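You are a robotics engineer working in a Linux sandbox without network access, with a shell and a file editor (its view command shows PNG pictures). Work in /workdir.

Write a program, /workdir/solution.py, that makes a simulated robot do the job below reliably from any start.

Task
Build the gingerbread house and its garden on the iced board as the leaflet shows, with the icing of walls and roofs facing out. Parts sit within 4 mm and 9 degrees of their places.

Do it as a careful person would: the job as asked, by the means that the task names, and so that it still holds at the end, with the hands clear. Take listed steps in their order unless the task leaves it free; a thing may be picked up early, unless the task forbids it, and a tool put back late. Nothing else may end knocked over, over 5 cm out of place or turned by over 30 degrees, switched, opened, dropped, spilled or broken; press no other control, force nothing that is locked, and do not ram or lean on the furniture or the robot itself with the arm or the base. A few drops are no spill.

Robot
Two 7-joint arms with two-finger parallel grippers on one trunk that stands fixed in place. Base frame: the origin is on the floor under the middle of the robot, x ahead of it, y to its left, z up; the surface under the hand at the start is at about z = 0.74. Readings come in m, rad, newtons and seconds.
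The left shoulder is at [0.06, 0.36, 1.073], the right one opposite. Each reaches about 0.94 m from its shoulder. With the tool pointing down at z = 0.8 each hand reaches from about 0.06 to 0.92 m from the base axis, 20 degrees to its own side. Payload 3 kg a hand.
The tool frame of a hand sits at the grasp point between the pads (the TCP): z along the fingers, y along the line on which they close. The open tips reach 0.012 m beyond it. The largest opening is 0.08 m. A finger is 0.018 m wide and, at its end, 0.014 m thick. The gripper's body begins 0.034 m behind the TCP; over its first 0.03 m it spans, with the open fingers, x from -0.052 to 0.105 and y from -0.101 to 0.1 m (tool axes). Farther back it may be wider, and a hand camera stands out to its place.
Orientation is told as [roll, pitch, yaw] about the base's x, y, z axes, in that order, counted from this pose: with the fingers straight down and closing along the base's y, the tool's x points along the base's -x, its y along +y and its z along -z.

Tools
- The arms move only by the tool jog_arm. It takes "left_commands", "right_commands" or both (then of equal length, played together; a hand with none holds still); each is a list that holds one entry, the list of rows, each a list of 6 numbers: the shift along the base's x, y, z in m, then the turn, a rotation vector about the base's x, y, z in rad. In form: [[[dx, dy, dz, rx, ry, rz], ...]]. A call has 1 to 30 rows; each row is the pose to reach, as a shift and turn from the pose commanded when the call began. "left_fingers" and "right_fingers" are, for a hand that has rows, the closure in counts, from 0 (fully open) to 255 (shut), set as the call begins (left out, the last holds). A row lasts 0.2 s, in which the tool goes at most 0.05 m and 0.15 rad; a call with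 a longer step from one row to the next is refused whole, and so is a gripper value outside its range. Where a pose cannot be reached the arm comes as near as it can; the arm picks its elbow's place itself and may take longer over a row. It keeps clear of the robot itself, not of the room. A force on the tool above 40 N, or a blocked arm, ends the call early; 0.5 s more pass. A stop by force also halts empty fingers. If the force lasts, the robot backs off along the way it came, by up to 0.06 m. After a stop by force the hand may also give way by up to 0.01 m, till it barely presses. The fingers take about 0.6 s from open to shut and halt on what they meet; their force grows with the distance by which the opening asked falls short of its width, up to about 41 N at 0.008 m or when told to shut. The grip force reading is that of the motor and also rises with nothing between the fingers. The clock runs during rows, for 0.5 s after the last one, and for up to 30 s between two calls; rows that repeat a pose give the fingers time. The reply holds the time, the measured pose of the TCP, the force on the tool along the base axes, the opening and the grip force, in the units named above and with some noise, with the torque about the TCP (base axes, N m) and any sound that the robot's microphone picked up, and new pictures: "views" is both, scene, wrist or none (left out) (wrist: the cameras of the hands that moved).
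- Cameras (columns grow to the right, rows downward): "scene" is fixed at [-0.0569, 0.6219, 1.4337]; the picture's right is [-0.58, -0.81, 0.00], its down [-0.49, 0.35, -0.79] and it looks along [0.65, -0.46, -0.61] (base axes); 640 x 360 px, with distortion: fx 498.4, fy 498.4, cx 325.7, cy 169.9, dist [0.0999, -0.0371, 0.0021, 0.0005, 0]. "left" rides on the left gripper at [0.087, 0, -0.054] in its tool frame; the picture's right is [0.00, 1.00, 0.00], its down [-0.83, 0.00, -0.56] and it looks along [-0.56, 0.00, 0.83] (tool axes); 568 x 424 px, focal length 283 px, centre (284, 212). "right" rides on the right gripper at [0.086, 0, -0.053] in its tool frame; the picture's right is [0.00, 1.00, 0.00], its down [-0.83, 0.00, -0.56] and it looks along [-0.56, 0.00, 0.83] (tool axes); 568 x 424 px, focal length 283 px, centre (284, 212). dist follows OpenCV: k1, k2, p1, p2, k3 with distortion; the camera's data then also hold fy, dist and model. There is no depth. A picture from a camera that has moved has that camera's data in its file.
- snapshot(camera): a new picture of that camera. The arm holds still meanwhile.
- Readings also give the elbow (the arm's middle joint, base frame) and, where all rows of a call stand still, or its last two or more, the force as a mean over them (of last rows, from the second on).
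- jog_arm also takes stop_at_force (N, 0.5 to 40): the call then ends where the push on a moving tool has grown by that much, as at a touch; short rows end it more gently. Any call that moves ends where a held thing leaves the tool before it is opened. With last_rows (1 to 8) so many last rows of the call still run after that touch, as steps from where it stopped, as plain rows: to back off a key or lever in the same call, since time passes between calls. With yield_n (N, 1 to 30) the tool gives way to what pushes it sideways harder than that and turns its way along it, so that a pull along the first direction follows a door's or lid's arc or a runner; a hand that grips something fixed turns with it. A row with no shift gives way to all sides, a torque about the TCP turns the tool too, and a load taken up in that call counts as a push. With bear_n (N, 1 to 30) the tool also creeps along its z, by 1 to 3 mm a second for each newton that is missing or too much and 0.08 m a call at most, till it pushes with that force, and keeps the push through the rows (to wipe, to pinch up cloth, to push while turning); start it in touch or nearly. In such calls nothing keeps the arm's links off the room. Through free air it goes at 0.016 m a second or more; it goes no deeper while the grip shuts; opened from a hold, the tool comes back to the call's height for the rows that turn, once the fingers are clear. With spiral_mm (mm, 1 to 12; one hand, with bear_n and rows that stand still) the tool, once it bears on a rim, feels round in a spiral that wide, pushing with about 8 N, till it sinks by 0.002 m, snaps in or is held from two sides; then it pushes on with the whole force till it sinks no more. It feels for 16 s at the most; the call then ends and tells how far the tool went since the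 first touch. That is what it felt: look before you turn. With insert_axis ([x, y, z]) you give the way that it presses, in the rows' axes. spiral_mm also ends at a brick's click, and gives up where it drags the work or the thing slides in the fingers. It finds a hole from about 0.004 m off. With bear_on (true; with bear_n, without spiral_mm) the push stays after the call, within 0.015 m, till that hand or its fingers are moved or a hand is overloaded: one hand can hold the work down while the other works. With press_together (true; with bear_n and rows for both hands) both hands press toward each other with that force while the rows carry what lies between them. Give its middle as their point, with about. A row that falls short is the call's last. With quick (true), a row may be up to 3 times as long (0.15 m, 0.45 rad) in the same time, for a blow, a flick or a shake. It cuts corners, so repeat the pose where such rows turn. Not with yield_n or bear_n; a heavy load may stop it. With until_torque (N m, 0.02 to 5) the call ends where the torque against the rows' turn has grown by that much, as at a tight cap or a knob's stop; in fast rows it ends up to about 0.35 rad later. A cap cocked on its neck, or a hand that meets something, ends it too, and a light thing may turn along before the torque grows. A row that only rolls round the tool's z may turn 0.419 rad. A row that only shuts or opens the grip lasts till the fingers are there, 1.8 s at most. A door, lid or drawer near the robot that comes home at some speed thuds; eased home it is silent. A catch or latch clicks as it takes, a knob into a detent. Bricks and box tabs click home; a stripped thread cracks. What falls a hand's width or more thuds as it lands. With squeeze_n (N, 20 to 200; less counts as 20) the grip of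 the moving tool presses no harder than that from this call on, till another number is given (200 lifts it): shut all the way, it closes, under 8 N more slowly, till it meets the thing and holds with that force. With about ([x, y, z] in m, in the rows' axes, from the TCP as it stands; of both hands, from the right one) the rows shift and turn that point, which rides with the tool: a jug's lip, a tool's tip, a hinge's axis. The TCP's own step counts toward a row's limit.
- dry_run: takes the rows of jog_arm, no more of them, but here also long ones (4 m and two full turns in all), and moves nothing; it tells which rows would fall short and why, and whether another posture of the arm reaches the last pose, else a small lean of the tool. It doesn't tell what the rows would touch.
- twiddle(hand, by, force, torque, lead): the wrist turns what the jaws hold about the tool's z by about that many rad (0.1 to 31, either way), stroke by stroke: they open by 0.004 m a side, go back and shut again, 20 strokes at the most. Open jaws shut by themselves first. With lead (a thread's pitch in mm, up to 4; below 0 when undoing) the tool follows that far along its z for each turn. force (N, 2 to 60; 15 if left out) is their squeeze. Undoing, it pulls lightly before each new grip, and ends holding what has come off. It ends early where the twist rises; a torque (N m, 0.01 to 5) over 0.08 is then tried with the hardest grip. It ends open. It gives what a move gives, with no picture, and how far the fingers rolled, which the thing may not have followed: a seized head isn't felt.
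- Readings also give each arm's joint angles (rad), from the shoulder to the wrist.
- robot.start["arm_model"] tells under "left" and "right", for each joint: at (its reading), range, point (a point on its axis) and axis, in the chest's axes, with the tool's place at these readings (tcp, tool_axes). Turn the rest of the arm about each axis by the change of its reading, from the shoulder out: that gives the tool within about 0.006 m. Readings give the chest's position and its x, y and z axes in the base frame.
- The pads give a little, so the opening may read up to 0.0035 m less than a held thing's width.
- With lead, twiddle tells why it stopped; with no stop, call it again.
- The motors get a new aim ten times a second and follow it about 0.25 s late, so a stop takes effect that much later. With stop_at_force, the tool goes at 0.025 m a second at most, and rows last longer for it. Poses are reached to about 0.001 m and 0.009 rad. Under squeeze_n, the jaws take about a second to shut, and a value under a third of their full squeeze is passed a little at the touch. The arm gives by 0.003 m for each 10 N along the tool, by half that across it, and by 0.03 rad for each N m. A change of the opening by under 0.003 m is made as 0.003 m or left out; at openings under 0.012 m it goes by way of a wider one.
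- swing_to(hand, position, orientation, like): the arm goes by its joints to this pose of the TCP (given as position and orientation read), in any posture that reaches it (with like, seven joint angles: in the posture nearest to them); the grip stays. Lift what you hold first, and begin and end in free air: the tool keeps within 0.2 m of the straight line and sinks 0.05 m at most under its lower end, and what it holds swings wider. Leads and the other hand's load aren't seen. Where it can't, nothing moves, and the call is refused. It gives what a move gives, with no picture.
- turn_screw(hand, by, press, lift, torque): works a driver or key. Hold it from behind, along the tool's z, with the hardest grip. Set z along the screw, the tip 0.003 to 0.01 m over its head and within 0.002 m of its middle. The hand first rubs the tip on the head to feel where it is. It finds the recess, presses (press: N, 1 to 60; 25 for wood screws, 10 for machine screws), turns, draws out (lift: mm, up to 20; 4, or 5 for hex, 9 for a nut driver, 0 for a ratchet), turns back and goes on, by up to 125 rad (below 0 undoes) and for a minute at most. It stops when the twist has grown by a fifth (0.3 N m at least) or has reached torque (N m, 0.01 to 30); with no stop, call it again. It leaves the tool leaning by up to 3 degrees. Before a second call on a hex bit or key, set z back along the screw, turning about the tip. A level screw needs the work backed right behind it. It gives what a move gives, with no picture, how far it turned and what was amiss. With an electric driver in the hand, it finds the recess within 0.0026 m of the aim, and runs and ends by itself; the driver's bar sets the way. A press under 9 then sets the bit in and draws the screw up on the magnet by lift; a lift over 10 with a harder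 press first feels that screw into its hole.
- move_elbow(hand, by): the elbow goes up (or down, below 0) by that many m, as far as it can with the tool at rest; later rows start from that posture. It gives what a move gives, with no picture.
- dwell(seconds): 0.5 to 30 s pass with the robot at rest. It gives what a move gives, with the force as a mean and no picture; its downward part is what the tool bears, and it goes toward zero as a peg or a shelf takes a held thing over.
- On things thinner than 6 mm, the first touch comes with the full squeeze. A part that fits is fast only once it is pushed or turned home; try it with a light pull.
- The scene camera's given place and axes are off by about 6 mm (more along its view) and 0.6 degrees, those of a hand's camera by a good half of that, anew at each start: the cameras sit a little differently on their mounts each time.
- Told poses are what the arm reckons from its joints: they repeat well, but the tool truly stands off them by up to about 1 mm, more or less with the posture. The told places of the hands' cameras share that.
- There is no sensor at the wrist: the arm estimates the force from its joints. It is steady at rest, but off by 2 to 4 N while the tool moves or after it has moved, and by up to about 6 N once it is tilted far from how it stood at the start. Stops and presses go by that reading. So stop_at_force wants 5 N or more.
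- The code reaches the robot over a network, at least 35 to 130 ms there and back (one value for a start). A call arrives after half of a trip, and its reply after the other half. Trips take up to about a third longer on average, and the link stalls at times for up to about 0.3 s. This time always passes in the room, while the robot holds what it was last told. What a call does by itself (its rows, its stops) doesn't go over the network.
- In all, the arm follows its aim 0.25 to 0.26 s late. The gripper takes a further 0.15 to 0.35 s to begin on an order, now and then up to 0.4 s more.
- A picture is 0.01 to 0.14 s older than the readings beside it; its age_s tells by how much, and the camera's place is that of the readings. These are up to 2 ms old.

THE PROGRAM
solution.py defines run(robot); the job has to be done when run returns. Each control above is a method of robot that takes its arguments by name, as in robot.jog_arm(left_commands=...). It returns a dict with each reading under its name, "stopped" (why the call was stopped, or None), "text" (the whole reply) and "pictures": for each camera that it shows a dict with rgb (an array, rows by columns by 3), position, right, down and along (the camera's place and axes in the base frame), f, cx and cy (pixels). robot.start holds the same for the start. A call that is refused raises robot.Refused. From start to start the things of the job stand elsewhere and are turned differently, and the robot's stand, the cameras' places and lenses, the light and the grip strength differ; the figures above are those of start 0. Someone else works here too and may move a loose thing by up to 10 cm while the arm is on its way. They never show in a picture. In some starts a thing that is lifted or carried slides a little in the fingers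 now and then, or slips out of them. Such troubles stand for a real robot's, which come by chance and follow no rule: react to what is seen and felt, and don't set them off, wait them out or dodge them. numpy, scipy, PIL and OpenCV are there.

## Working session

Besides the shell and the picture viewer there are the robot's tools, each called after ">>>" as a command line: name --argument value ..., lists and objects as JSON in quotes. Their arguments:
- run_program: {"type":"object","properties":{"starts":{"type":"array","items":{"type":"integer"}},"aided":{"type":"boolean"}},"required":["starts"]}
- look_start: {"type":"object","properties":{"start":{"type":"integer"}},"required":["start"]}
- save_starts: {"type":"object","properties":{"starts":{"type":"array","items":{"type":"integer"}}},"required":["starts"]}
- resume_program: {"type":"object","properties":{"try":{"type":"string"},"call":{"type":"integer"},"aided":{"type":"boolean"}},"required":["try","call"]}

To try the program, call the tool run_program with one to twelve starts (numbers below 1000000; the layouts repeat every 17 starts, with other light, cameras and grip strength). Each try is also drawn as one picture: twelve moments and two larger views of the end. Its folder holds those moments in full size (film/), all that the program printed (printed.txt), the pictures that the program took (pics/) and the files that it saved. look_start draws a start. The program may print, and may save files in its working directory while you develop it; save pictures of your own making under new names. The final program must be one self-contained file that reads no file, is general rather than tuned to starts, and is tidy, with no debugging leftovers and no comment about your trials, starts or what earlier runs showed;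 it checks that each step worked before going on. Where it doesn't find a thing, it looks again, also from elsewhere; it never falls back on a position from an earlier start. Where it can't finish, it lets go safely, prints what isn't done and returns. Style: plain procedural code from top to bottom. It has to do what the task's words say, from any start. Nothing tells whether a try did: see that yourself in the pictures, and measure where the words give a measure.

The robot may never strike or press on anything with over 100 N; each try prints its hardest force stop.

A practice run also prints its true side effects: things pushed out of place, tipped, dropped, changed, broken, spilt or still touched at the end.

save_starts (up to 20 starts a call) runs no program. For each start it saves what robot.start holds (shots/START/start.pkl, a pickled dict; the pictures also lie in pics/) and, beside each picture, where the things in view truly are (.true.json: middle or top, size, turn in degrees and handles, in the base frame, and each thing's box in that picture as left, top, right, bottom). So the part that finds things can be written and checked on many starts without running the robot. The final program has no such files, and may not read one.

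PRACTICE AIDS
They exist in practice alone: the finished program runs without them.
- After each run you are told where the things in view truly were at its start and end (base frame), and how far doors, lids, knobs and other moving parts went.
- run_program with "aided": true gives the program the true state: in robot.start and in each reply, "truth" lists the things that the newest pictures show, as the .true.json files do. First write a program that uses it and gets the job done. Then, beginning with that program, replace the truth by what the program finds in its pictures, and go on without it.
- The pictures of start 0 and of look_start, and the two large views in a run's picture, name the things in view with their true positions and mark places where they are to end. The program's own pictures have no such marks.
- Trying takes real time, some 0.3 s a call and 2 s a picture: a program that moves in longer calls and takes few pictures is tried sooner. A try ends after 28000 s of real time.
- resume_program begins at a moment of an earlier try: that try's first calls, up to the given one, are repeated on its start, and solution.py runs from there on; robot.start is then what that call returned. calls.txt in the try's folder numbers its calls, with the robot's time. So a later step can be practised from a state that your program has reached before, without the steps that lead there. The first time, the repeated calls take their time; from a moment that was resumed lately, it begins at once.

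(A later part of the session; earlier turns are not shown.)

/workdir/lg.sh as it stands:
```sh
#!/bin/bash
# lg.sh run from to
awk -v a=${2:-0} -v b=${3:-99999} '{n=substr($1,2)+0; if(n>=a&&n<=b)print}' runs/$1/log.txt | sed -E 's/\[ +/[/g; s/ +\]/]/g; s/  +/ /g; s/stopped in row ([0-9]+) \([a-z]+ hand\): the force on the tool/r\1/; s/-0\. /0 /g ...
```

>>> run_program --starts '[178,179,180,181,182,183]' --aided true

```text
start 178: the program ran to its end; ended at 1502 s after 816 calls; force stops 0; side effects: none; picture: runs/044_start178/film.png
truly, at the start (base frame, m): gingerbread side wall middle [0.68, 0.295, 0.781], turned -90.0 degrees; gingerbread side wall middle [0.68, -0.195, 0.781], turned -90.0 degrees; gingerbread door gable middle [0.755, 0.295, 0.796], turned -90.0 degrees; gingerbread window gable middle [0.755, -0.195, 0.796], turned -90.0 degrees; gingerbread roof middle [0.506, 0.314, 0.75], turned 98.0 degrees; gingerbread roof middle [0.517, -0.238, 0.75], turned 16.0 degrees; gingerbread ridge middle [0.61, 0.295, 0.763], turned -90.0 degrees; gingerbread chimney middle [0.577, 0.496, 0.76], turned 37.0 degrees; gingerbread door middle [0.54, -0.36, 0.769], turned -90.0 degrees; tall fir foot middle [0.68, 0.435, 0.788], turned -90.0 degrees; tall fir tip middle [0.755, 0.435, 0.79], turned -90.0 degrees; short fir foot middle [0.68, -0.335, 0.776], turned -90.0 degrees; short fir tip middle [0.755, -0.335, 0.777], turned -90.0 degrees; gingerbread fence middle [0.61, -0.17, 0.764], turned -90.0 degrees; gingerbread fence middle [0.61, -0.28, 0.764], turned -90.0 degrees; gumdrop middle [0.62, 0.439, 0.752], turned 90.0 degrees
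truly, at the end (base frame, m): gingerbread side wall middle [0.659, 0.084, 0.791], turned 180.0 degrees; gingerbread side wall middle [0.66, 0.017, 0.791], turned 0.0 degrees; gingerbread door gable middle [0.617, 0.051, 0.814], turned -90.0 degrees; gingerbread window gable middle [0.703, 0.05, 0.814], turned 90.0 degrees; gingerbread roof middle [0.659, 0.086, 0.848], turned 89.0 degrees; gingerbread roof middle [0.659, 0.014, 0.848], turned -91.0 degrees; gingerbread ridge middle [0.66, 0.05, 0.865], turned 0.0 degrees; gingerbread chimney middle [0.662, 0.05, 0.89], turned 90.0 degrees; gingerbread door middle [0.593, 0.055, 0.779], turned 35.0 degrees; tall fir foot middle [0.66, 0.158, 0.798], turned -90.0 degrees; tall fir tip middle [0.659, 0.157, 0.808], turned -1.0 degrees; short fir foot middle [0.659, -0.057, 0.786], turned -90.0 degrees; short fir tip middle [0.66, -0.057, 0.795], turned -180.0 degrees; gingerbread fence middle [0.53, 0.144, 0.774], turned -90.0 degrees; gingerbread fence middle [0.53, -0.042, 0.774], turned -90.0 degrees; gumdrop middle [0.562, 0.08, 0.766], turned -123.0 degrees
The house and its garden are built.
816 calls 1914s real 296s cpu 462MB

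start 179: the program ran to its end; ended at 1541 s after 764 calls; force stops 0; side effects: none; picture: runs/044_start179/film.png
truly, at the start (base frame, m): gingerbread side wall middle [0.78, 0.445, 0.781], turned -90.0 degrees; gingerbread side wall middle [0.78, -0.045, 0.781], turned -90.0 degrees; gingerbread door gable middle [0.855, 0.445, 0.796], turned -90.0 degrees; gingerbread window gable middle [0.855, -0.045, 0.796], turned -90.0 degrees; gingerbread roof middle [0.616, 0.45, 0.75], turned 138.0 degrees; gingerbread roof middle [0.605, -0.059, 0.75], turned -53.0 degrees; gingerbread ridge middle [0.71, 0.445, 0.763], turned -90.0 degrees; gingerbread chimney middle [0.612, 0.594, 0.76], turned 60.0 degrees; gingerbread door middle [0.64, -0.21, 0.769], turned -90.0 degrees; tall fir foot middle [0.78, 0.585, 0.788], turned -90.0 degrees; tall fir tip middle [0.855, 0.585, 0.79], turned -90.0 degrees; short fir foot middle [0.78, -0.185, 0.776], turned -90.0 degrees; short fir tip middle [0.855, -0.185, 0.777], turned -90.0 degrees; gingerbread fence middle [0.71, -0.02, 0.764], turned -90.0 degrees; gingerbread fence middle [0.71, -0.13, 0.764], turned -90.0 degrees; gumdrop middle [0.632, 0.671, 0.752], turned -58.0 degrees
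truly, at the end (base frame, m): gingerbread side wall middle [0.759, 0.167, 0.791], turned 0.0 degrees; gingerbread door gable middle [0.716, 0.2, 0.814], turned -90.0 degrees; gingerbread window gable middle [0.802, 0.2, 0.814], turned 90.0 degrees; gingerbread roof middle [0.76, 0.236, 0.848], turned 90.0 degrees; gingerbread roof middle [0.76, 0.164, 0.848], turned 90.0 degrees; gingerbread ridge middle [0.759, 0.2, 0.865], turned 0.0 degrees; gingerbread chimney middle [0.76, 0.2, 0.89], turned -90.0 degrees; gingerbread door middle [0.693, 0.205, 0.779], turned 35.0 degrees; tall fir foot middle [0.76, 0.308, 0.798], turned -90.0 degrees; tall fir tip middle [0.76, 0.308, 0.808], turned 180.0 degrees; short fir foot middle [0.761, 0.092, 0.786], turned -90.0 degrees; short fir tip middle [0.761, 0.091, 0.795], turned 0.0 degrees; gingerbread fence middle [0.63, 0.293, 0.774], turned -90.0 degrees; gingerbread fence middle [0.63, 0.107, 0.774], turned -90.0 degrees; gumdrop middle [0.662, 0.17, 0.766], turned 72.0 degrees; gumdrop middle [0.663, 0.23, 0.766], turned -64.0 degrees
The house and its garden are built.
764 calls 1877s real 316s cpu 426MB

start 180: the program ran to its end; ended at 2238 s after 1224 calls; force stops 0; side effects: none; picture: runs/044_start180/film.png
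truly, at the start (base frame, m): gingerbread side wall middle [0.63, 0.245, 0.781], turned -90.0 degrees; gingerbread side wall middle [0.63, -0.245, 0.781], turned -90.0 degrees; gingerbread door gable middle [0.705, 0.245, 0.796], turned -90.0 degrees; gingerbread window gable middle [0.705, -0.245, 0.796], turned -90.0 degrees; gingerbread roof middle [0.401, 0.235, 0.75], turned -6.0 degrees; gingerbread roof middle [0.445, -0.286, 0.75], turned -1.0 degrees; gingerbread ridge middle [0.56, 0.245, 0.763], turned -90.0 degrees; gingerbread chimney middle [0.493, 0.386, 0.76], turned 21.0 degrees; gingerbread door middle [0.49, -0.41, 0.769], turned -90.0 degrees; tall fir foot middle [0.63, 0.385, 0.788], turned -90.0 degrees; tall fir tip middle [0.705, 0.385, 0.79], turned -90.0 degrees; short fir foot middle [0.63, -0.385, 0.776], turned -90.0 degrees; short fir tip middle [0.705, -0.385, 0.777], turned -90.0 degrees; gingerbread fence middle [0.56, -0.22, 0.764], turned -90.0 degrees; gingerbread fence middle [0.56, -0.33, 0.764], turned -90.0 degrees; gumdrop middle [0.416, 0.35, 0.752], turned -137.0 degrees
truly, at the end (base frame, m): gingerbread side wall middle [0.61, 0.033, 0.791], turned -180.0 degrees; gingerbread side wall middle [0.609, -0.033, 0.791], turned 0.0 degrees; gingerbread door gable middle [0.567, 0.0, 0.814], turned -90.0 degrees; gingerbread window gable middle [0.652, 0.0, 0.814], turned 90.0 degrees; gingerbread roof middle [0.61, 0.036, 0.848], turned -90.0 degrees; gingerbread roof middle [0.61, -0.036, 0.848], turned -90.0 degrees; gingerbread ridge middle [0.61, 0.0, 0.865], turned 0.0 degrees; gingerbread chimney middle [0.61, 0.0, 0.89], turned 90.0 degrees; gingerbread door middle [0.543, 0.005, 0.779], turned 35.0 degrees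; tall fir foot middle [0.608, 0.108, 0.798], turned -90.0 degrees; tall fir tip middle [0.608, 0.109, 0.808], turned 0.0 degrees; short fir foot middle [0.61, -0.108, 0.786], turned -90.0 degrees; short fir tip middle [0.61, -0.108, 0.795], turned 180.0 degrees; gingerbread fence middle [0.48, 0.093, 0.774], turned -90.0 degrees; gingerbread fence middle [0.48, -0.093, 0.774], turned 90.0 degrees; gumdrop middle [0.513, 0.03, 0.766], turned 62.0 degrees
the chimney is not seen where it was
the left hand did not get hold of the tall fir foot: stopped in row 10 (left hand): the force on the tool changed by as much as was asked; the commanded pose now lies on the row's line, as far along as the tool got
the right hand falls short on its way
the right hand falls short on its way
the right hand falls short on its way
the tall fir foot is not seen where it was
the red gumdrop has not stayed where it was let go
the yellow gumdrop may have tipped over
The house and its garden are built.
1224 calls 2593s real 470s cpu 648MB

start 181: the program ran to its end; ended at 1452 s after 752 calls; force stops 0; side effects: none; picture: runs/044_start181/film.png
truly, at the start (base frame, m): gingerbread side wall middle [0.78, 0.295, 0.781], turned -90.0 degrees; gingerbread side wall middle [0.78, -0.195, 0.781], turned -90.0 degrees; gingerbread door gable middle [0.855, 0.295, 0.796], turned -90.0 degrees; gingerbread window gable middle [0.855, -0.195, 0.796], turned -90.0 degrees; gingerbread roof middle [0.61, 0.293, 0.75], turned -162.0 degrees; gingerbread roof middle [0.58, -0.191, 0.75], turned -16.0 degrees; gingerbread ridge middle [0.71, 0.295, 0.763], turned -90.0 degrees; gingerbread chimney middle [0.533, 0.193, 0.76], turned 167.0 degrees; gingerbread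 door middle [0.64, -0.36, 0.769], turned -90.0 degrees; tall fir foot middle [0.78, 0.435, 0.788], turned -90.0 degrees; tall fir tip middle [0.855, 0.435, 0.79], turned -90.0 degrees; short fir foot middle [0.78, -0.335, 0.776], turned -90.0 degrees; short fir tip middle [0.855, -0.335, 0.777], turned -90.0 degrees; gingerbread fence middle [0.71, -0.17, 0.764], turned -90.0 degrees; gingerbread fence middle [0.71, -0.28, 0.764], turned -90.0 degrees; gumdrop middle [0.731, 0.414, 0.752], turned 145.0 degrees
truly, at the end (base frame, m): gingerbread side wall middle [0.76, 0.083, 0.791], turned -180.0 degrees; gingerbread side wall middle [0.76, 0.017, 0.791], turned 0.0 degrees; gingerbread door gable middle [0.717, 0.051, 0.814], turned -90.0 degrees; gingerbread window gable middle [0.803, 0.051, 0.814], turned 90.0 degrees; gingerbread roof middle [0.76, 0.087, 0.848], turned 90.0 degrees; gingerbread roof middle [0.76, 0.015, 0.848], turned 90.0 degrees; gingerbread ridge middle [0.76, 0.05, 0.865], turned 0.0 degrees; gingerbread chimney middle [0.761, 0.05, 0.89], turned -89.0 degrees; gingerbread door middle [0.694, 0.055, 0.779], turned 35.0 degrees; tall fir foot middle [0.76, 0.158, 0.798], turned -90.0 degrees; tall fir tip middle [0.759, 0.158, 0.808], turned 0.0 degrees; short fir foot middle [0.759, -0.057, 0.786], turned -90.0 degrees; short fir tip middle [0.76, -0.057, 0.795], turned 0.0 degrees; gingerbread fence middle [0.63, 0.143, 0.774], turned -90.0 degrees; gingerbread fence middle [0.63, -0.042, 0.774], turned -90.0 degrees; gumdrop middle [0.662, 0.021, 0.766], turned -63.0 degrees
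the right hand finds no way
The house and its garden are built.
752 calls 1879s real 321s cpu 424MB

start 182: the program ran to its end; ended at 1444 s after 772 calls; force stops 0; side effects: none; picture: runs/044_start182/film.png
truly, at the start (base frame, m): gingerbread side wall middle [0.73, 0.345, 0.781], turned -90.0 degrees; gingerbread side wall middle [0.73, -0.145, 0.781], turned -90.0 degrees; gingerbread door gable middle [0.805, 0.345, 0.796], turned -90.0 degrees; gingerbread window gable middle [0.805, -0.145, 0.796], turned -90.0 degrees; gingerbread roof middle [0.587, 0.6, 0.75], turned -69.0 degrees; gingerbread roof middle [0.553, -0.175, 0.75], turned -105.0 degrees; gingerbread ridge middle [0.66, 0.345, 0.763], turned -90.0 degrees; gingerbread chimney middle [0.524, 0.172, 0.76], turned 89.0 degrees; gingerbread door middle [0.59, -0.31, 0.769], turned -90.0 degrees; tall fir foot middle [0.73, 0.485, 0.788], turned -90.0 degrees; tall fir tip middle [0.805, 0.485, 0.79], turned -90.0 degrees; short fir foot middle [0.73, -0.285, 0.776], turned -90.0 degrees; short fir tip middle [0.805, -0.285, 0.777], turned -90.0 degrees; gingerbread fence middle [0.66, -0.12, 0.764], turned -90.0 degrees; gingerbread fence middle [0.66, -0.23, 0.764], turned -90.0 degrees; gumdrop middle [0.47, 0.162, 0.752], turned 97.0 degrees
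truly, at the end (base frame, m): gingerbread side wall middle [0.711, 0.133, 0.791], turned 180.0 degrees; gingerbread side wall middle [0.71, 0.067, 0.791], turned 0.0 degrees; gingerbread door gable middle [0.668, 0.1, 0.814], turned -90.0 degrees; gingerbread window gable middle [0.753, 0.1, 0.814], turned 90.0 degrees; gingerbread roof middle [0.71, 0.064, 0.848], turned -90.0 degrees; gingerbread roof middle [0.71, 0.136, 0.848], turned -90.0 degrees; gingerbread ridge middle [0.71, 0.1, 0.865], turned 0.0 degrees; gingerbread chimney middle [0.711, 0.099, 0.89], turned 89.0 degrees; gingerbread door middle [0.643, 0.106, 0.779], turned 35.0 degrees; tall fir foot middle [0.709, 0.207, 0.798], turned -90.0 degrees; tall fir tip middle [0.71, 0.207, 0.808], turned 1.0 degrees; short fir foot middle [0.71, -0.007, 0.786], turned -90.0 degrees; short fir tip middle [0.71, -0.007, 0.795], turned 0.0 degrees; gingerbread fence middle [0.581, 0.193, 0.774], turned -90.0 degrees; gingerbread fence middle [0.58, 0.007, 0.774], turned -90.0 degrees; gumdrop middle [0.612, 0.13, 0.766], turned -168.0 degrees
The house and its garden are built.
772 calls 1892s real 311s cpu 411MB

start 183: the program ran to its end; ended at 1650 s after 946 calls; force stops 0; side effects: none; picture: runs/044_start183/film.png
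truly, at the start (base frame, m): gingerbread side wall middle [0.73, 0.345, 0.781], turned -90.0 degrees; gingerbread side wall middle [0.73, -0.145, 0.781], turned -90.0 degrees; gingerbread door gable middle [0.805, 0.345, 0.796], turned -90.0 degrees; gingerbread window gable middle [0.805, -0.145, 0.796], turned -90.0 degrees; gingerbread roof middle [0.523, 0.354, 0.75], turned 118.0 degrees; gingerbread roof middle [0.538, -0.205, 0.75], turned -17.0 degrees; gingerbread ridge middle [0.66, 0.345, 0.763], turned -90.0 degrees; gingerbread chimney middle [0.762, 0.554, 0.76], turned -25.0 degrees; gingerbread door middle [0.59, -0.31, 0.769], turned -90.0 degrees; tall fir foot middle [0.73, 0.485, 0.788], turned -90.0 degrees; tall fir tip middle [0.805, 0.485, 0.79], turned -90.0 degrees; short fir foot middle [0.73, -0.285, 0.776], turned -90.0 degrees; short fir tip middle [0.805, -0.285, 0.777], turned -90.0 degrees; gingerbread fence middle [0.66, -0.12, 0.764], turned -90.0 degrees; gingerbread fence middle [0.66, -0.23, 0.764], turned -90.0 degrees; gumdrop middle [0.589, 0.586, 0.752], turned -98.0 degrees
truly, at the end (base frame, m): gingerbread side wall middle [0.709, 0.133, 0.791], turned 180.0 degrees; gingerbread side wall middle [0.709, 0.067, 0.791], turned 0.0 degrees; gingerbread door gable middle [0.666, 0.101, 0.814], turned -90.0 degrees; gingerbread window gable middle [0.753, 0.101, 0.814], turned 90.0 degrees; gingerbread roof middle [0.71, 0.137, 0.848], turned 90.0 degrees; gingerbread roof middle [0.709, 0.065, 0.848], turned -90.0 degrees; gingerbread ridge middle [0.71, 0.1, 0.865], turned 0.0 degrees; gingerbread chimney middle [0.709, 0.1, 0.89], turned -88.0 degrees; gingerbread door middle [0.643, 0.106, 0.779], turned 35.0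 degrees; tall fir foot middle [0.71, 0.208, 0.798], turned -90.0 degrees; tall fir tip middle [0.709, 0.207, 0.808], turned 0.0 degrees; short fir foot middle [0.71, -0.007, 0.786], turned -91.0 degrees; short fir tip middle [0.711, -0.007, 0.795], turned -1.0 degrees; gingerbread fence middle [0.58, 0.194, 0.774], turned -90.0 degrees; gingerbread fence middle [0.58, 0.007, 0.774], turned -90.0 degrees; gumdrop middle [0.613, 0.07, 0.766], turned 81.0 degrees
the red gumdrop has slid too far in the left hand
the right hand did not get hold of the yellow gumdrop: the fingers shut to 8 mm
The house and its garden are built.
946 calls 2099s real 328s cpu 415MB
```

```bash
cd /workdir; grep -h "END.*gumdrop" runs/044_*/log.txt | sed -E 's/.*END //; s/  +/ /g; s/gumdrop//' | cut -c1-60 | paste - - - - | cut -c1-200; ./lg.sh 044_start180 330 1224 150 | grep -v ' held\|watch' | cut -c1-150 | sed -n 1,75p; sed -n '/^def plate/,/^$/p' src/b_kit.py; grep -n -i "fence\|twins" src/b_kit.py; ls runs/044_start180/film
```

```text
left red  [-0.2 -0.2 0.2][0.1 0.2 0. ]	right red  [0.2 0.3 0.1][ 0.1 0.2 -0. ]	left yellow  [-0.2 -0. 0.3][0.1 0.2 0. ]	right yellow  [ 0. -0. 0.2][0.1 0.2 0. ]
left red  [ 0.2 -0.2 0.4][0.1 0.4 0. ]	right red  [0. 0.2 0.3][ 0.1 0.4 -0. ]	left yellow  [ 0. -0.1 0.6][0.1 0.4 0. ]	right yellow  [-0.2 -0.5 0.5][0.1 0.4 0. ]
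left red  [ 0.2 -0.1 0. ][ 0.1 -0. 0. ]	right red  [ 0.2 0.1 -0. ][ 0.1 -0. -0. ]	left yellow  [-0.2 -0.2 0. ][ 0.1 -0. 0. ]	right yellow  [ 0.2 0.2 -0. ][ 0.1 -0. -0. ]
left red  [-0.1 -0.1 0.1][0.1 0.1 0. ]	right red  [-0.1 0.1 0. ][0.1 0.1 0. ]	left yellow  [-0.1 0.2 0.2][ 0.1 0.1 -0. ]	right yellow  [ 0. -0.3 0.1][0.1 0.1 0. ]
left red  [ 0.1 -0. 0.1][ 0. 0.1 -0. ]	right red  [-0. 0. 0.1][0. 0.1 0. ]	left yellow  [0.2 0.1 0.2][ 0. 0.1 -0. ]	right yellow  [-0.1 0. 0.1][ 0. 0.1 -0. ]
left red  [ 0.8 -0.4 0. ][0. 0. 0.]	right red  [ 0.2 -0. -0. ][ 0. 0. -0.]	left yellow  [-0.2 0. 0. ][0. 0. 0.]	right yellow  [-0.1 -0. -0. ][ 0. 0. -0.]
[332 638s] grip s0.90 c1.0 n307 stay/1 [-0.4 0.4 -0.1][0.2 -0.1 -0.] TRUE[-0.7 -0.3 0.2] y-1 tilt0
[336 645s] opening 0.0194 w21.0 16.2 F [1.1, -1.2, -1.4]
[351 665s] PLACED roof s0.89 n356 MOVED from 0.54/2 [0.2 -1.1 -0.3][-0.1 -0.1 0.1] TRUE[-0.4 -4.6 5.] y-90 tilt45
[351 665s] STEP ridge
[351 665s] PLAN ridge 6s r w6 p[9 0 36] z[0 0 -1.] c0.9 g8.0 s0.0 > r w6 p[9 0 36] z[0 0 -1.] c1.1 g4.3 s0.0 GOAL
[365 703s] grip s0.74 c1.0 n49 stay/2 [-0.2 -0.1 -0.][0 0 0.1] TRUE[-0.5 -0.1 -0.1] y-90 tilt0
[369 710s] opening 0.0059 w6.0 19.6 F [-0.4, -3.6, -0.3]
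[393 751s] PLACED ridge s0.75 n211 MOVED from 0.50/2 [0.6 0.9 -1.2][0.1 0 -0.] TRUE[-1. -0.7 0.9] y0 tilt0
[393 751s] STEP chimney
[393 751s] PLAN chimney 1s l w23 p[1 0 34] z[-0.24 -0.09 -0.97] c0.1 g8.0 s0.0 > l w23 p[1 0 34] z[0 0.26 -0.97] c0.2 g8.0 s0.0 GOAL
[400 771s] TROUBLE the chimney is not seen where it was s0.00 n139
[431 829s] REVIEW chimney lost s0.00
[431 829s] search chimney s0.73 [572.5 354.2 740.1][-0.1 -1. 25.8]
[431 829s] NEAR [0.49 0.39 0.76] 8s missing [] 0
[431 829s] STEP chimney
[431 829s] PLAN chimney 0s l w23 p[2 0 34] z[0.64 0.31 -0.71] c1.2 g8.0 s0.0 > l w23 p[2 0 34] z[0 0.71 -0.71] c1.4 g7.9 s0.0 GOAL
[443 872s] grip s0.54 c0.6 n78 MOVED from 0.42/7 [0.4 -0.6 0.5][0.1 -0.1 -0.4] TRUE[-0.5 0.4 -0.5] y25 tilt0
[446 878s] opening 0.0229 w23.4 10.9 F [0.8, -1.5, -0.1]
[462 900s] PLACED chimney s0.71 n113 stay/5 [0.3 -0.1 1.][0.1 0 0.3] TRUE[-0.2 -0.3 -1.3] y90 tilt0
[462 900s] STEP tall fir foot
[462 900s] PLAN tall fir foot 4s l w6 p[0 0 74] z[0. 0. -1.] c0.3 g8.0 s0.0 > l w6 p[0 0 74] z[0 0 -1.] c0.3 g8.0 s0.0 GOAL
[470 922s] grip s0.87 c1.0 n155 stay/2 [0.2 0 0.1][0. 0. -0.] TRUE[-0.7 0.5 0.3] y-90 tilt0
[474 930s] opening 0.0052 w6.0 19.3 F [0.0, -2.1, 1.4]
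[492 951s] PLACED tall fir foot s0.36 n488 MOVED from 0.20/9 [-7.3 0.5 0.1][0.1 0 -0.1] TRUE[-6.2 0.4 -1.6] y-90 tilt20
[492 951s] STEP tall fir foot
[492 951s] PLAN tall fir foot 4s l w6 p[0 0 74] z[0 0 -1.] c0.3 g8.0 s0.0 > l w6 p[0 0 74] z[0 0 -1.] c0.3 g8.0 s0.0 GOAL
[497 992s] grip s0.32 c1.0 n155 MOVED from 0.15/7 [-1. -0.8 -0.3][0.3 0.3 0.6] TRUE[-5.5 1.3 -1.3] y-90 tilt20
[498 992s] STOP left r10 changed by as muc F [-0.5, -0.5, -0.5] at [0.6024, 0.1078, 0.8491]
[499 996s] TROUBLE the left hand did not get hold of the tall fir foot: r10 changed by as much as was asked; the commanded pose now lies on the row's 
[532 1039s] TROUBLE the right hand falls short on its way s0.32 n155
[532 1039s] STEP tall fir foot
[532 1039s] PLAN tall fir foot 5s r w6 p[-13 0 57] z[0. -0.25 -0.97] c0.5 g8.0 s0.0 > r w6 p[-13 0 57] z[0 -0.26 -0.97] c0.5 g8.0 s0.0 GOAL
[538 1060s] TROUBLE the right hand falls short on its way s0.32 n155
[538 1060s] STEP tall fir foot
[538 1060s] PLAN tall fir foot 4s r w6 p[-8 0 74] z[0. -0.25 -0.97] c0.5 g6.5 s0.0 > r w6 p[-8 0 74] z[0 -0.26 -0.97] c0.6 g7.9 s0.0 GOAL
[543 1078s] TROUBLE the right hand falls short on its way s0.32 n155
[543 1078s] STEP tall fir foot
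[543 1078s] PLAN tall fir foot 5s l w6 p[-13 0 57] z[0. -0.25 -0.97] c0.5 g8.0 s0.0 > l w6 p[-13 0 57] z[0 -0.26 -0.97] c0.6 g8.0 s0.0 GOAL
[553 1111s] TROUBLE the tall fir foot is not seen where it was s0.02 n169
[660 1158s] REVIEW tall fir foot [8.4 0.9 0.1][0 -18.7 -0.4] s0.72
[660 1158s] NEAR [0.6 0.11 0.78] 4s missing [] 0
[660 1158s] STEP tall fir foot
[660 1158s] PLAN tall fir foot 3s l w6 p[-8 0 74] z[0. -0.26 -0.97] c0.9 g7.6 s0.4 > l w6 p[-8 0 74] z[0 -0.26 -0.97] c1.0 g7.9 s0.0 GOAL
[669 1198s] grip s0.49 c1.0 n220 stay/7 [0.1 0.2 0.][0. 0. -0.] TRUE[-0.1 0.2 0.8] y-90 tilt20
[673 1208s] opening 0.0041 w6.0 17.7 F [0.2, -1.1, 0.2]
[682 1216s] STOP left r6 changed by as much F [-0.3, -0.7, 1.6] at [0.6092, 0.1158, 0.8355]
[692 1226s] STOP left r7 changed by as much F [0.7, -1.3, -2.5] at [0.6108, 0.1158, 0.8355]
[709 1246s] PLACED tall fir foot s0.58 n465 MOVED from 0.46/5 [-2.1 0.2 0.1][0.1 0 3.8] TRUE[-0.4 -1.2 0.4] y-90 tilt0
[709 1246s] STEP short fir foot
[709 1246s] PLAN short fir foot 2s r w6 p[11 0 33] z[-0.01 0.5 -0.87] c0.5 g8.0 s0.0 > r w6 p[11 0 33] z[0 0.5 -0.87] c0.7 g8.0 s0.0 GOAL
[723 1279s] grip s0.69 c1.0 n208 stay/2 [0.1 -0.2 0.][0. -0.1 -0.1] TRUE[-0.4 -0.3 -0.6] y-90 tilt0
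[727 1286s] opening 0.0061 w6.0 19.2 F [-0.7, -0.8, 0.6]
[738 1298s] STOP right r7 changed by as muc F [0.8, -0.7, 0.1] at [0.6103, -0.1184, 0.7874]
[746 1309s] PLACED short fir foot s0.77 n417 stay/2 [0.2 -0.2 -0.1][0.1 0 0.2] TRUE[-0.8 0.2 -0.6] y-90 tilt0
[746 1309s] STEP tall fir tip
[746 1309s] PLAN tall fir tip 2s l w37 p[0 1 65] z[-0.5 0 -0.87] c1.4 g8.0 s0.0 > l w37 p[0 1 65] z[0. -0.5 -0.87] c1.6 g8.0 s0.0 GOAL
[756 1335s] grip s0.62 c1.0 n155 MOVED from 0.47/5 [0.5 0 0.3][0.6 0.2 0.] TRUE[-0.9 0.6 -0.3] y-90 tilt0
[760 1342s] opening 0.0355 w37.0 10.8 F [1.3, -0.1, -0.6]
[776 1371s] PLACED tall fir tip s0.65 n275 stay/5 [-0.3 0.2 0.1][0.1 0 -0.2] TRUE[-0.8 -0.3 -0.1] y0 tilt1
[776 1371s] STEP short fir tip
[776 1371s] PLAN short fir tip 2s r w41 p[0 2 32] z[-0.5 -0.02 -0.87] c1.9 g8.0 s0.0 > r w41 p[0 2 32] z[0 0.5 -0.87] c3.1 g8.0 s1.0 GOAL
[787 1395s] grip s0.56 c1.0 n124 stay/5 [0. 0 0.][0. 0. -0.] TRUE[-0.4 -0.3 -0.1] y-90 tilt0
[791 1402s] opening 0.0396 w41.4 12.1 F [3.1, -1.0, -2.3]
[808 1430s] PLACED short fir tip s0.62 n275 stay/5 [0.3 -0.3 -0.1][0.1 0 -0.1] TRUE[-1. -0.6 -0.1] y180 tilt0
[808 1430s] STEP left red gumdrop
[808 1430s] PLAN red gumdrop 6s l w17 p[0 -3 21] z[-0.71 0.02 -0.71] c1.1 g7.4 s0.0 > l w17 p[0 -3 21] z[0.67 0.22 -0.71] c2.2 g4.4 s0.5 GOAL
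[833 1463s] grip s0.92 c1.0 n108 MOVED from 0.72/2 [0.8 0.1 -0.4][0.1 0.4 0.] TRUE[-0.4 0.5 0.1] y-137 tilt0
[837 1470s] opening 0.0157 w17.2 14.7 F [0.7, 0.8, -0.5]
[854 1494s] PLACED red gumdrop s0.84 n150 stay/2 [0.2 -0.1 -5.][0.1 0 0.] TRUE[0.3 0.1 -0.3] y62 tilt0
[854 1494s] STEP right red gumdrop
[854 1494s] PLAN red gumdrop 4s l w17 p[0 -3 21] z[-0.23 -0.67 -0.71] c1.3 g7.4 s0.0 > l w17 p[0 -3 21] z[0.57 0.41 -0.71] c2.3 g4.4 s0.5 GOAL
[864 1526s] grip s0.72 c1.0 n104 stay/2 [-0.5 0.3 0.][0 0 0.] TRUE[95.4 440. 13.7] y62 tilt0
[868 1532s] opening 0.0157 w17.2 11.9 F [2.0, -1.0, -2.6]
[879 1550s] STOP left r4 changed by as much F [0.5, -1.2, -1.8] at [0.508, -0.0331, 0.7832]
[886 1559s] TROUBLE the red gumdrop has not stayed where it was let go s0.29 n130
def plate(half, pinches, colour="brown", holes=(), twins=(), **traits):
    """A plate. Pinches are pairs of points on its rim for the fingers, and twins are poses that serve as well."""
    return make_shape([prism([mirrored(half)] + list(holes), -3, 3, colour)], colour=colour, plate=True,
                      pinches=sorted(pinches), twins=[np.eye(4), *twins], rests=[ICING_UP, ICING_UP @ ABOUT_FACE], **traits)

41:def plate(half, pinches, colour="brown", holes=(), twins=(), **traits):
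42:    """A plate. Pinches are pairs of points on its rim for the fingers, and twins are poses that serve as well."""
44:                      pinches=sorted(pinches), twins=[np.eye(4), *twins], rests=[ICING_UP, ICING_UP @ ABOUT_FACE], **traits)
66:                 across(*tiers[1::2]), "green", twins=[ABOUT_FACE], pointed=True)
72:                 across((15, 8), *raised[1::2]), "green", twins=[ABOUT_FACE], pointed=True)
79:                      twins=[turn(z=angle * DEG) for angle in range(0, 360, 18)], rests=[np.eye(4)])
88:                      twins=[np.eye(4), shift(z=62 * MM) @ turn(y=np.pi)], rests=[ICING_UP], icing=2 * MM)
97:                      pinches=pinches, twins=[np.eye(4), ABOUT_FACE], rests=[np.eye(4)], soft=True)
121:                  twins=[ABOUT_FACE]),
124:                   both_sides((0, 0, 0, 33), (25, 0, 25, 38), (52, 0, 52, 38)), twins=[ABOUT_FACE]),
132:    "fence": plate([(0, 0), (37, 0), (37, 33), (30, 40), (23, 33), (23, 24), (17, 24), (17, 33), (10, 40), (3, 33),
134:                   twins=[ABOUT_FACE]),
163:    step("left fence", "fence", (-90, 93, -8), -90, 8),
164:    step("right fence", "fence", (-90, -93, -8), -90, 8),
00_0s.png
01_54s.png
02_129s.png
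03_214s.png
04_335s.png
05_522s.png
06_804s.png
07_995s.png
08_1225s.png
09_1514s.png
10_1868s.png
11_2238s.png
```

```bash
cd /workdir; export OMP_NUM_THREADS=1 OPENBLAS_NUM_THREADS=1; ./lg.sh 044_start180 474 553 170 | cut -c1-170; ./lg.sh 044_start180 868 1224 150 | grep -v 'watch\| grip\|opening' | cut -c1-150 | head -48; ls runs/044_start180/pics | tail -4
```

```text
[474 930s] opening 0.0052 w6.0 19.3 F [0.0, -2.1, 1.4]
[481 938s] held s0.70 n366 stay/5 ch [0 -0.1 0.][0 0 0.] goal [0.1 -0.1 28.][-0.1 0.1 0.1] TRUE[-0.7 0 -0.5] y-90 tilt0
[484 941s] held s0.71 n358 stay/5 ch [0.1 -0.3 -0.3][-0.1 0 -0.] goal [0.2 0.3 11.1][-0.1 0.1 0.1] TRUE[-0.8 0.5 -0.6] y-90 tilt0
[487 945s] held s0.70 n312 stay/5 ch [0.3 -0.1 -0.1][0 -0.1 -0.] goal [0.3 0.1 0.5][-0.2 0. 0.] TRUE[-0.8 0.7 -0.] y-90 tilt0
[492 951s] PLACED tall fir foot s0.36 n488 MOVED from 0.20/9 [-7.3 0.5 0.1][0.1 0 -0.1] TRUE[-6.2 0.4 -1.6] y-90 tilt20
[492 951s] STEP tall fir foot
[492 951s] PLAN tall fir foot 4s l w6 p[0 0 74] z[0 0 -1.] c0.3 g8.0 s0.0 > l w6 p[0 0 74] z[0 0 -1.] c0.3 g8.0 s0.0 GOAL
[496 991s] watch 28s False
[497 992s] grip s0.32 c1.0 n155 MOVED from 0.15/7 [-1. -0.8 -0.3][0.3 0.3 0.6] TRUE[-5.5 1.3 -1.3] y-90 tilt20
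[498 992s] STOP left r10 changed by as muc F [-0.5, -0.5, -0.5] at [0.6024, 0.1078, 0.8491]
[499 996s] TROUBLE the left hand did not get hold of the tall fir foot: r10 changed by as much as was asked; the commanded pose now lies on the row's line, as far along a
[532 1039s] TROUBLE the right hand falls short on its way s0.32 n155
[532 1039s] STEP tall fir foot
[532 1039s] PLAN tall fir foot 5s r w6 p[-13 0 57] z[0. -0.25 -0.97] c0.5 g8.0 s0.0 > r w6 p[-13 0 57] z[0 -0.26 -0.97] c0.5 g8.0 s0.0 GOAL
[538 1060s] TROUBLE the right hand falls short on its way s0.32 n155
[538 1060s] STEP tall fir foot
[538 1060s] PLAN tall fir foot 4s r w6 p[-8 0 74] z[0. -0.25 -0.97] c0.5 g6.5 s0.0 > r w6 p[-8 0 74] z[0 -0.26 -0.97] c0.6 g7.9 s0.0 GOAL
[543 1078s] TROUBLE the right hand falls short on its way s0.32 n155
[543 1078s] STEP tall fir foot
[543 1078s] PLAN tall fir foot 5s l w6 p[-13 0 57] z[0. -0.25 -0.97] c0.5 g8.0 s0.0 > l w6 p[-13 0 57] z[0 -0.26 -0.97] c0.6 g8.0 s0.0 GOAL
[552 1110s] watch 2s ('[834.8 -20.5 951.7][113.1 -95.4 -84.2]', False)
[553 1111s] TROUBLE the tall fir foot is not seen where it was s0.02 n169
[874 1546s] held s0.60 n86 MOVED from 0.41/9 ch [1.7 2.3 0.4][2.5 -2.9 0.1] goal [1.7 2.7 24.4][2.6 -3. 0.] TRUE[-0.8 57.6 -29.6] y62 tilt0
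[878 1550s] held s0.56 n112 stay/5 ch [0. -0.2 -0.][0 0. -0.] goal [-0.4 0 6.5][0.1 -0.2 0.] TRUE[0.9 60. -11.8] y62 tilt0
[879 1550s] STOP left r4 changed by as much F [0.5, -1.2, -1.8] at [0.508, -0.0331, 0.7832]
[882 1554s] held s0.56 n118 MOVED from 0.47/5 ch [-0.1 -1.6 -1.][-1.6 2.2 -0.4] goal [-0.2 -1.5 3.3][-1.6 2. -0.] TRUE[0.3 61.3 -8.6] y62 tilt0
[886 1559s] TROUBLE the red gumdrop has not stayed where it was let go s0.29 n130
[924 1614s] REVIEW red gumdrop [2.5 1.9 0.4][-10.8 3.2 1.1] s0.68
[924 1614s] REVIEW red gumdrop [-4. -5.2 3.3][-20.7 14. -2.4] s0.92
[924 1614s] NEAR [0.51 -0.03 0.78] 9s missing [] 0
[924 1614s] STEP right red gumdrop
[924 1614s] PLAN red gumdrop 1s None
[924 1614s] try without ['fence'] False
[924 1614s] PLAN red gumdrop 1s None
[924 1614s] TURN red gumdrop 0s None
[924 1614s] ROUGH red gumdrop 18s l w21 p[4 -4 21] z[0.74 0.03 -0.67] c3.5 g1.6 s0.0
[936 1669s] SETDOWN left
[970 1737s] search red gumdrop s0.91 [475.4 330. 739.7][6.5 0.6 -166.9]
[970 1737s] NEAR [0.47 0.34 0.76] 1s missing [] 0
[970 1737s] STEP right red gumdrop
[970 1737s] PLAN red gumdrop 6s l w17 p[0 0 25] z[-0.7 0.08 -0.71] c1.4 g8.0 s0.0 > l w17 p[0 0 25] z[0.71 0 -0.71] c2.6 g3.3 s0.0 GOAL
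[993 1794s] held s0.55 n141 MOVED from 0.37/11 ch [1.1 -1. 2.3][-1.2 2.8 -0.4] goal [0.7 -0.8 30.6][-1.1 2.8 -0.] TRUE[-0.7 60.6 -30.8] y62 tilt0
[997 1798s] held s0.80 n148 MOVED from 0.45/2 ch [-2.5 0.7 -2.3][0.1 6. 0.1] goal [-2.6 1.1 9.][0.3 6.3 -0.] TRUE[2.1 59. -9.1] y62 tilt0
[1001 1801s] held s0.82 n150 stay/2 ch [0.1 -0.1 0.1][0. 0 -0.] goal [-0.2 0.2 10.5][0. 0 0.] TRUE[0.7 59.8 -10.8] y62 tilt0
[1004 1805s] held s0.72 n93 MOVED from 0.50/5 ch [0.4 0.7 0.3][0.2 -1.1 0.1] goal [0.4 0.6 1.4][0.2 -1.3 0.] TRUE[0.3 59.4 -1.7] y62 tilt0
[1008 1810s] PLACED red gumdrop s0.88 n137 stay/1 [0.2 0.1 -0.][0.1 0 -0.] TRUE[0.2 59.9 -0.3] y62 tilt0
[1008 1810s] STEP left yellow gumdrop
[1008 1810s] PLAN yellow gumdrop 3s l w17 p[0 -2 22] z[-0.49 -0.12 -0.87] c1.0 g8.0 s0.0 > l w17 p[0 -2 22] z[0.4 0.29 -0.87] c1.8 g5.3 s0.5 GOAL
[1035 1879s] held s0.70 n121 MOVED from 0.61/5 ch [-2.9 -2.3 -1.7][-3.8 5.4 0.] goal [-3.5 -1.7 21.9][-3.8 5.6 -0.] TRUE[37.1 1. -26.9] y62 tilt0
[1039 1883s] held s0.70 n120 stay/5 ch [0. 0 -0.1][0 0 -0.] goal [0 0.1 6.1][0. 0.3 -0.] TRUE[34.4 -0.1 -11.4] y62 tilt0
[1042 1886s] held s0.65 n105 stay/5 ch [0. 0 0.][0 0 0.] goal [0 0.1 0.8][0. 0.3 -0.] TRUE[34.4 -0.1 -6.1] y62 tilt0
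[1046 1891s] TROUBLE the yellow gumdrop may have tipped over s0.56 n141
[1076 1943s] search yellow gumdrop s0.89 [483.1 31.2 758.3][9.8 -39.5 23.9]
[1076 1943s] NEAR [0.48 0.03 0.78] 7s missing [] 0
[1076 1943s] STEP left yellow gumdrop
[1076 1943s] PLAN yellow gumdrop 1s l w17 p[0 -5 23] z[0.58 0.29 -0.76] c2.9 g3.1 s0.0 > l w17 p[0 -5 23] z[0 0 -1.] c3.2 g4.5 s0.0 GOAL
[1096 1998s] held s0.73 n102 MOVED from 0.33/5 ch [-0.6 0 1.8][0.9 -2.4 -0.1] goal [0 -0.1 29.9][0.8 -2.4 0.] TRUE[34.9 0.2 -30.1] y62 tilt0
[1100 2002s] held s0.71 n97 stay/5 ch [-0.2 0. -0.][0 0. 0.] goal [-0.3 -0.1 11.4][-0.1 -0.3 0.] TRUE[34.8 0.1 -11.7] y62 tilt0
[1103 2006s] held s0.22 n81 MOVED from 0.07/5 ch [20.2 6.2 -1.7][20.4 -63.8 0.9] goal [20. 6.4 -0.5][20.7 -64.1 0.1] TRUE[24.4 -3.9 8.9] y62 tilt0
[1107 2011s] PLACED yellow gumdrop s0.89 n111 stay/1 [-0.2 -0.2 0.][0.1 0 0.] TRUE[34.7 0.1 -0.3] y62 tilt0
[1107 2011s] STEP right yellow gumdrop
[1107 2011s] PLAN yellow gumdrop 3s r w17 p[0 -1 22] z[-0.24 0.11 -0.97] c0.9 g8.0 s0.0 > r w17 p[0 -1 22] z[0.25 -0.08 -0.97] c1.9 g4.4 s0.2 GOAL
[1128 2062s] held s0.68 n104 stay/5 ch [0.1 0 0.][0 0 -0.] goal [0.3 -0.4 25.7][0. 0 0.] TRUE[34.2 60.4 -28.6] y62 tilt0
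[1131 2066s] held s0.69 n100 stay/5 ch [-0.1 0. -0.2][0 0. 0.] goal [-0.3 0.2 8.5][0. 0 0.] TRUE[34.7 59.8 -11.4] y62 tilt0
[1134 2069s] held s0.63 n60 stay/5 ch [0. 0.1 -0.1][0 0 0.] goal [0.3 0 0.4][0. 0 0.] TRUE[34.2 60. -3.3] y62 tilt0
[1138 2074s] PLACED yellow gumdrop s0.88 n114 stay/1 [0.2 0.2 -2.5][0.1 0 -0.] TRUE[34.3 59.8 -0.3] y62 tilt0
[1138 2074s] STEP left fence
[1138 2074s] PLAN fence 4s r w6 p[-2 0 29] z[0. -0.26 -0.97] c0.2 g8.0 s0.0 > r w6 p[-2 0 29] z[0 -0.26 -0.97] c0.3 g6.0 s0.0 GOAL
[1159 2124s] held s0.90 n282 stay/1 ch [-0.1 0. -0.1][0. 0. -0.] goal [0.4 -0.3 29.3][0.1 -0.1 0.1] TRUE[-0.8 0.3 -1.3] y-90 tilt0
[1162 2128s] held s0.92 n288 stay/1 ch [0.1 -0.1 -0.3][0 0.1 -0.] goal [0.1 -0.3 10.7][0.1 0 0.1] TRUE[-0.6 0.3 -0.8] y-90 tilt0
985_right.json
985_right.png
993_left.json
993_left.png
```

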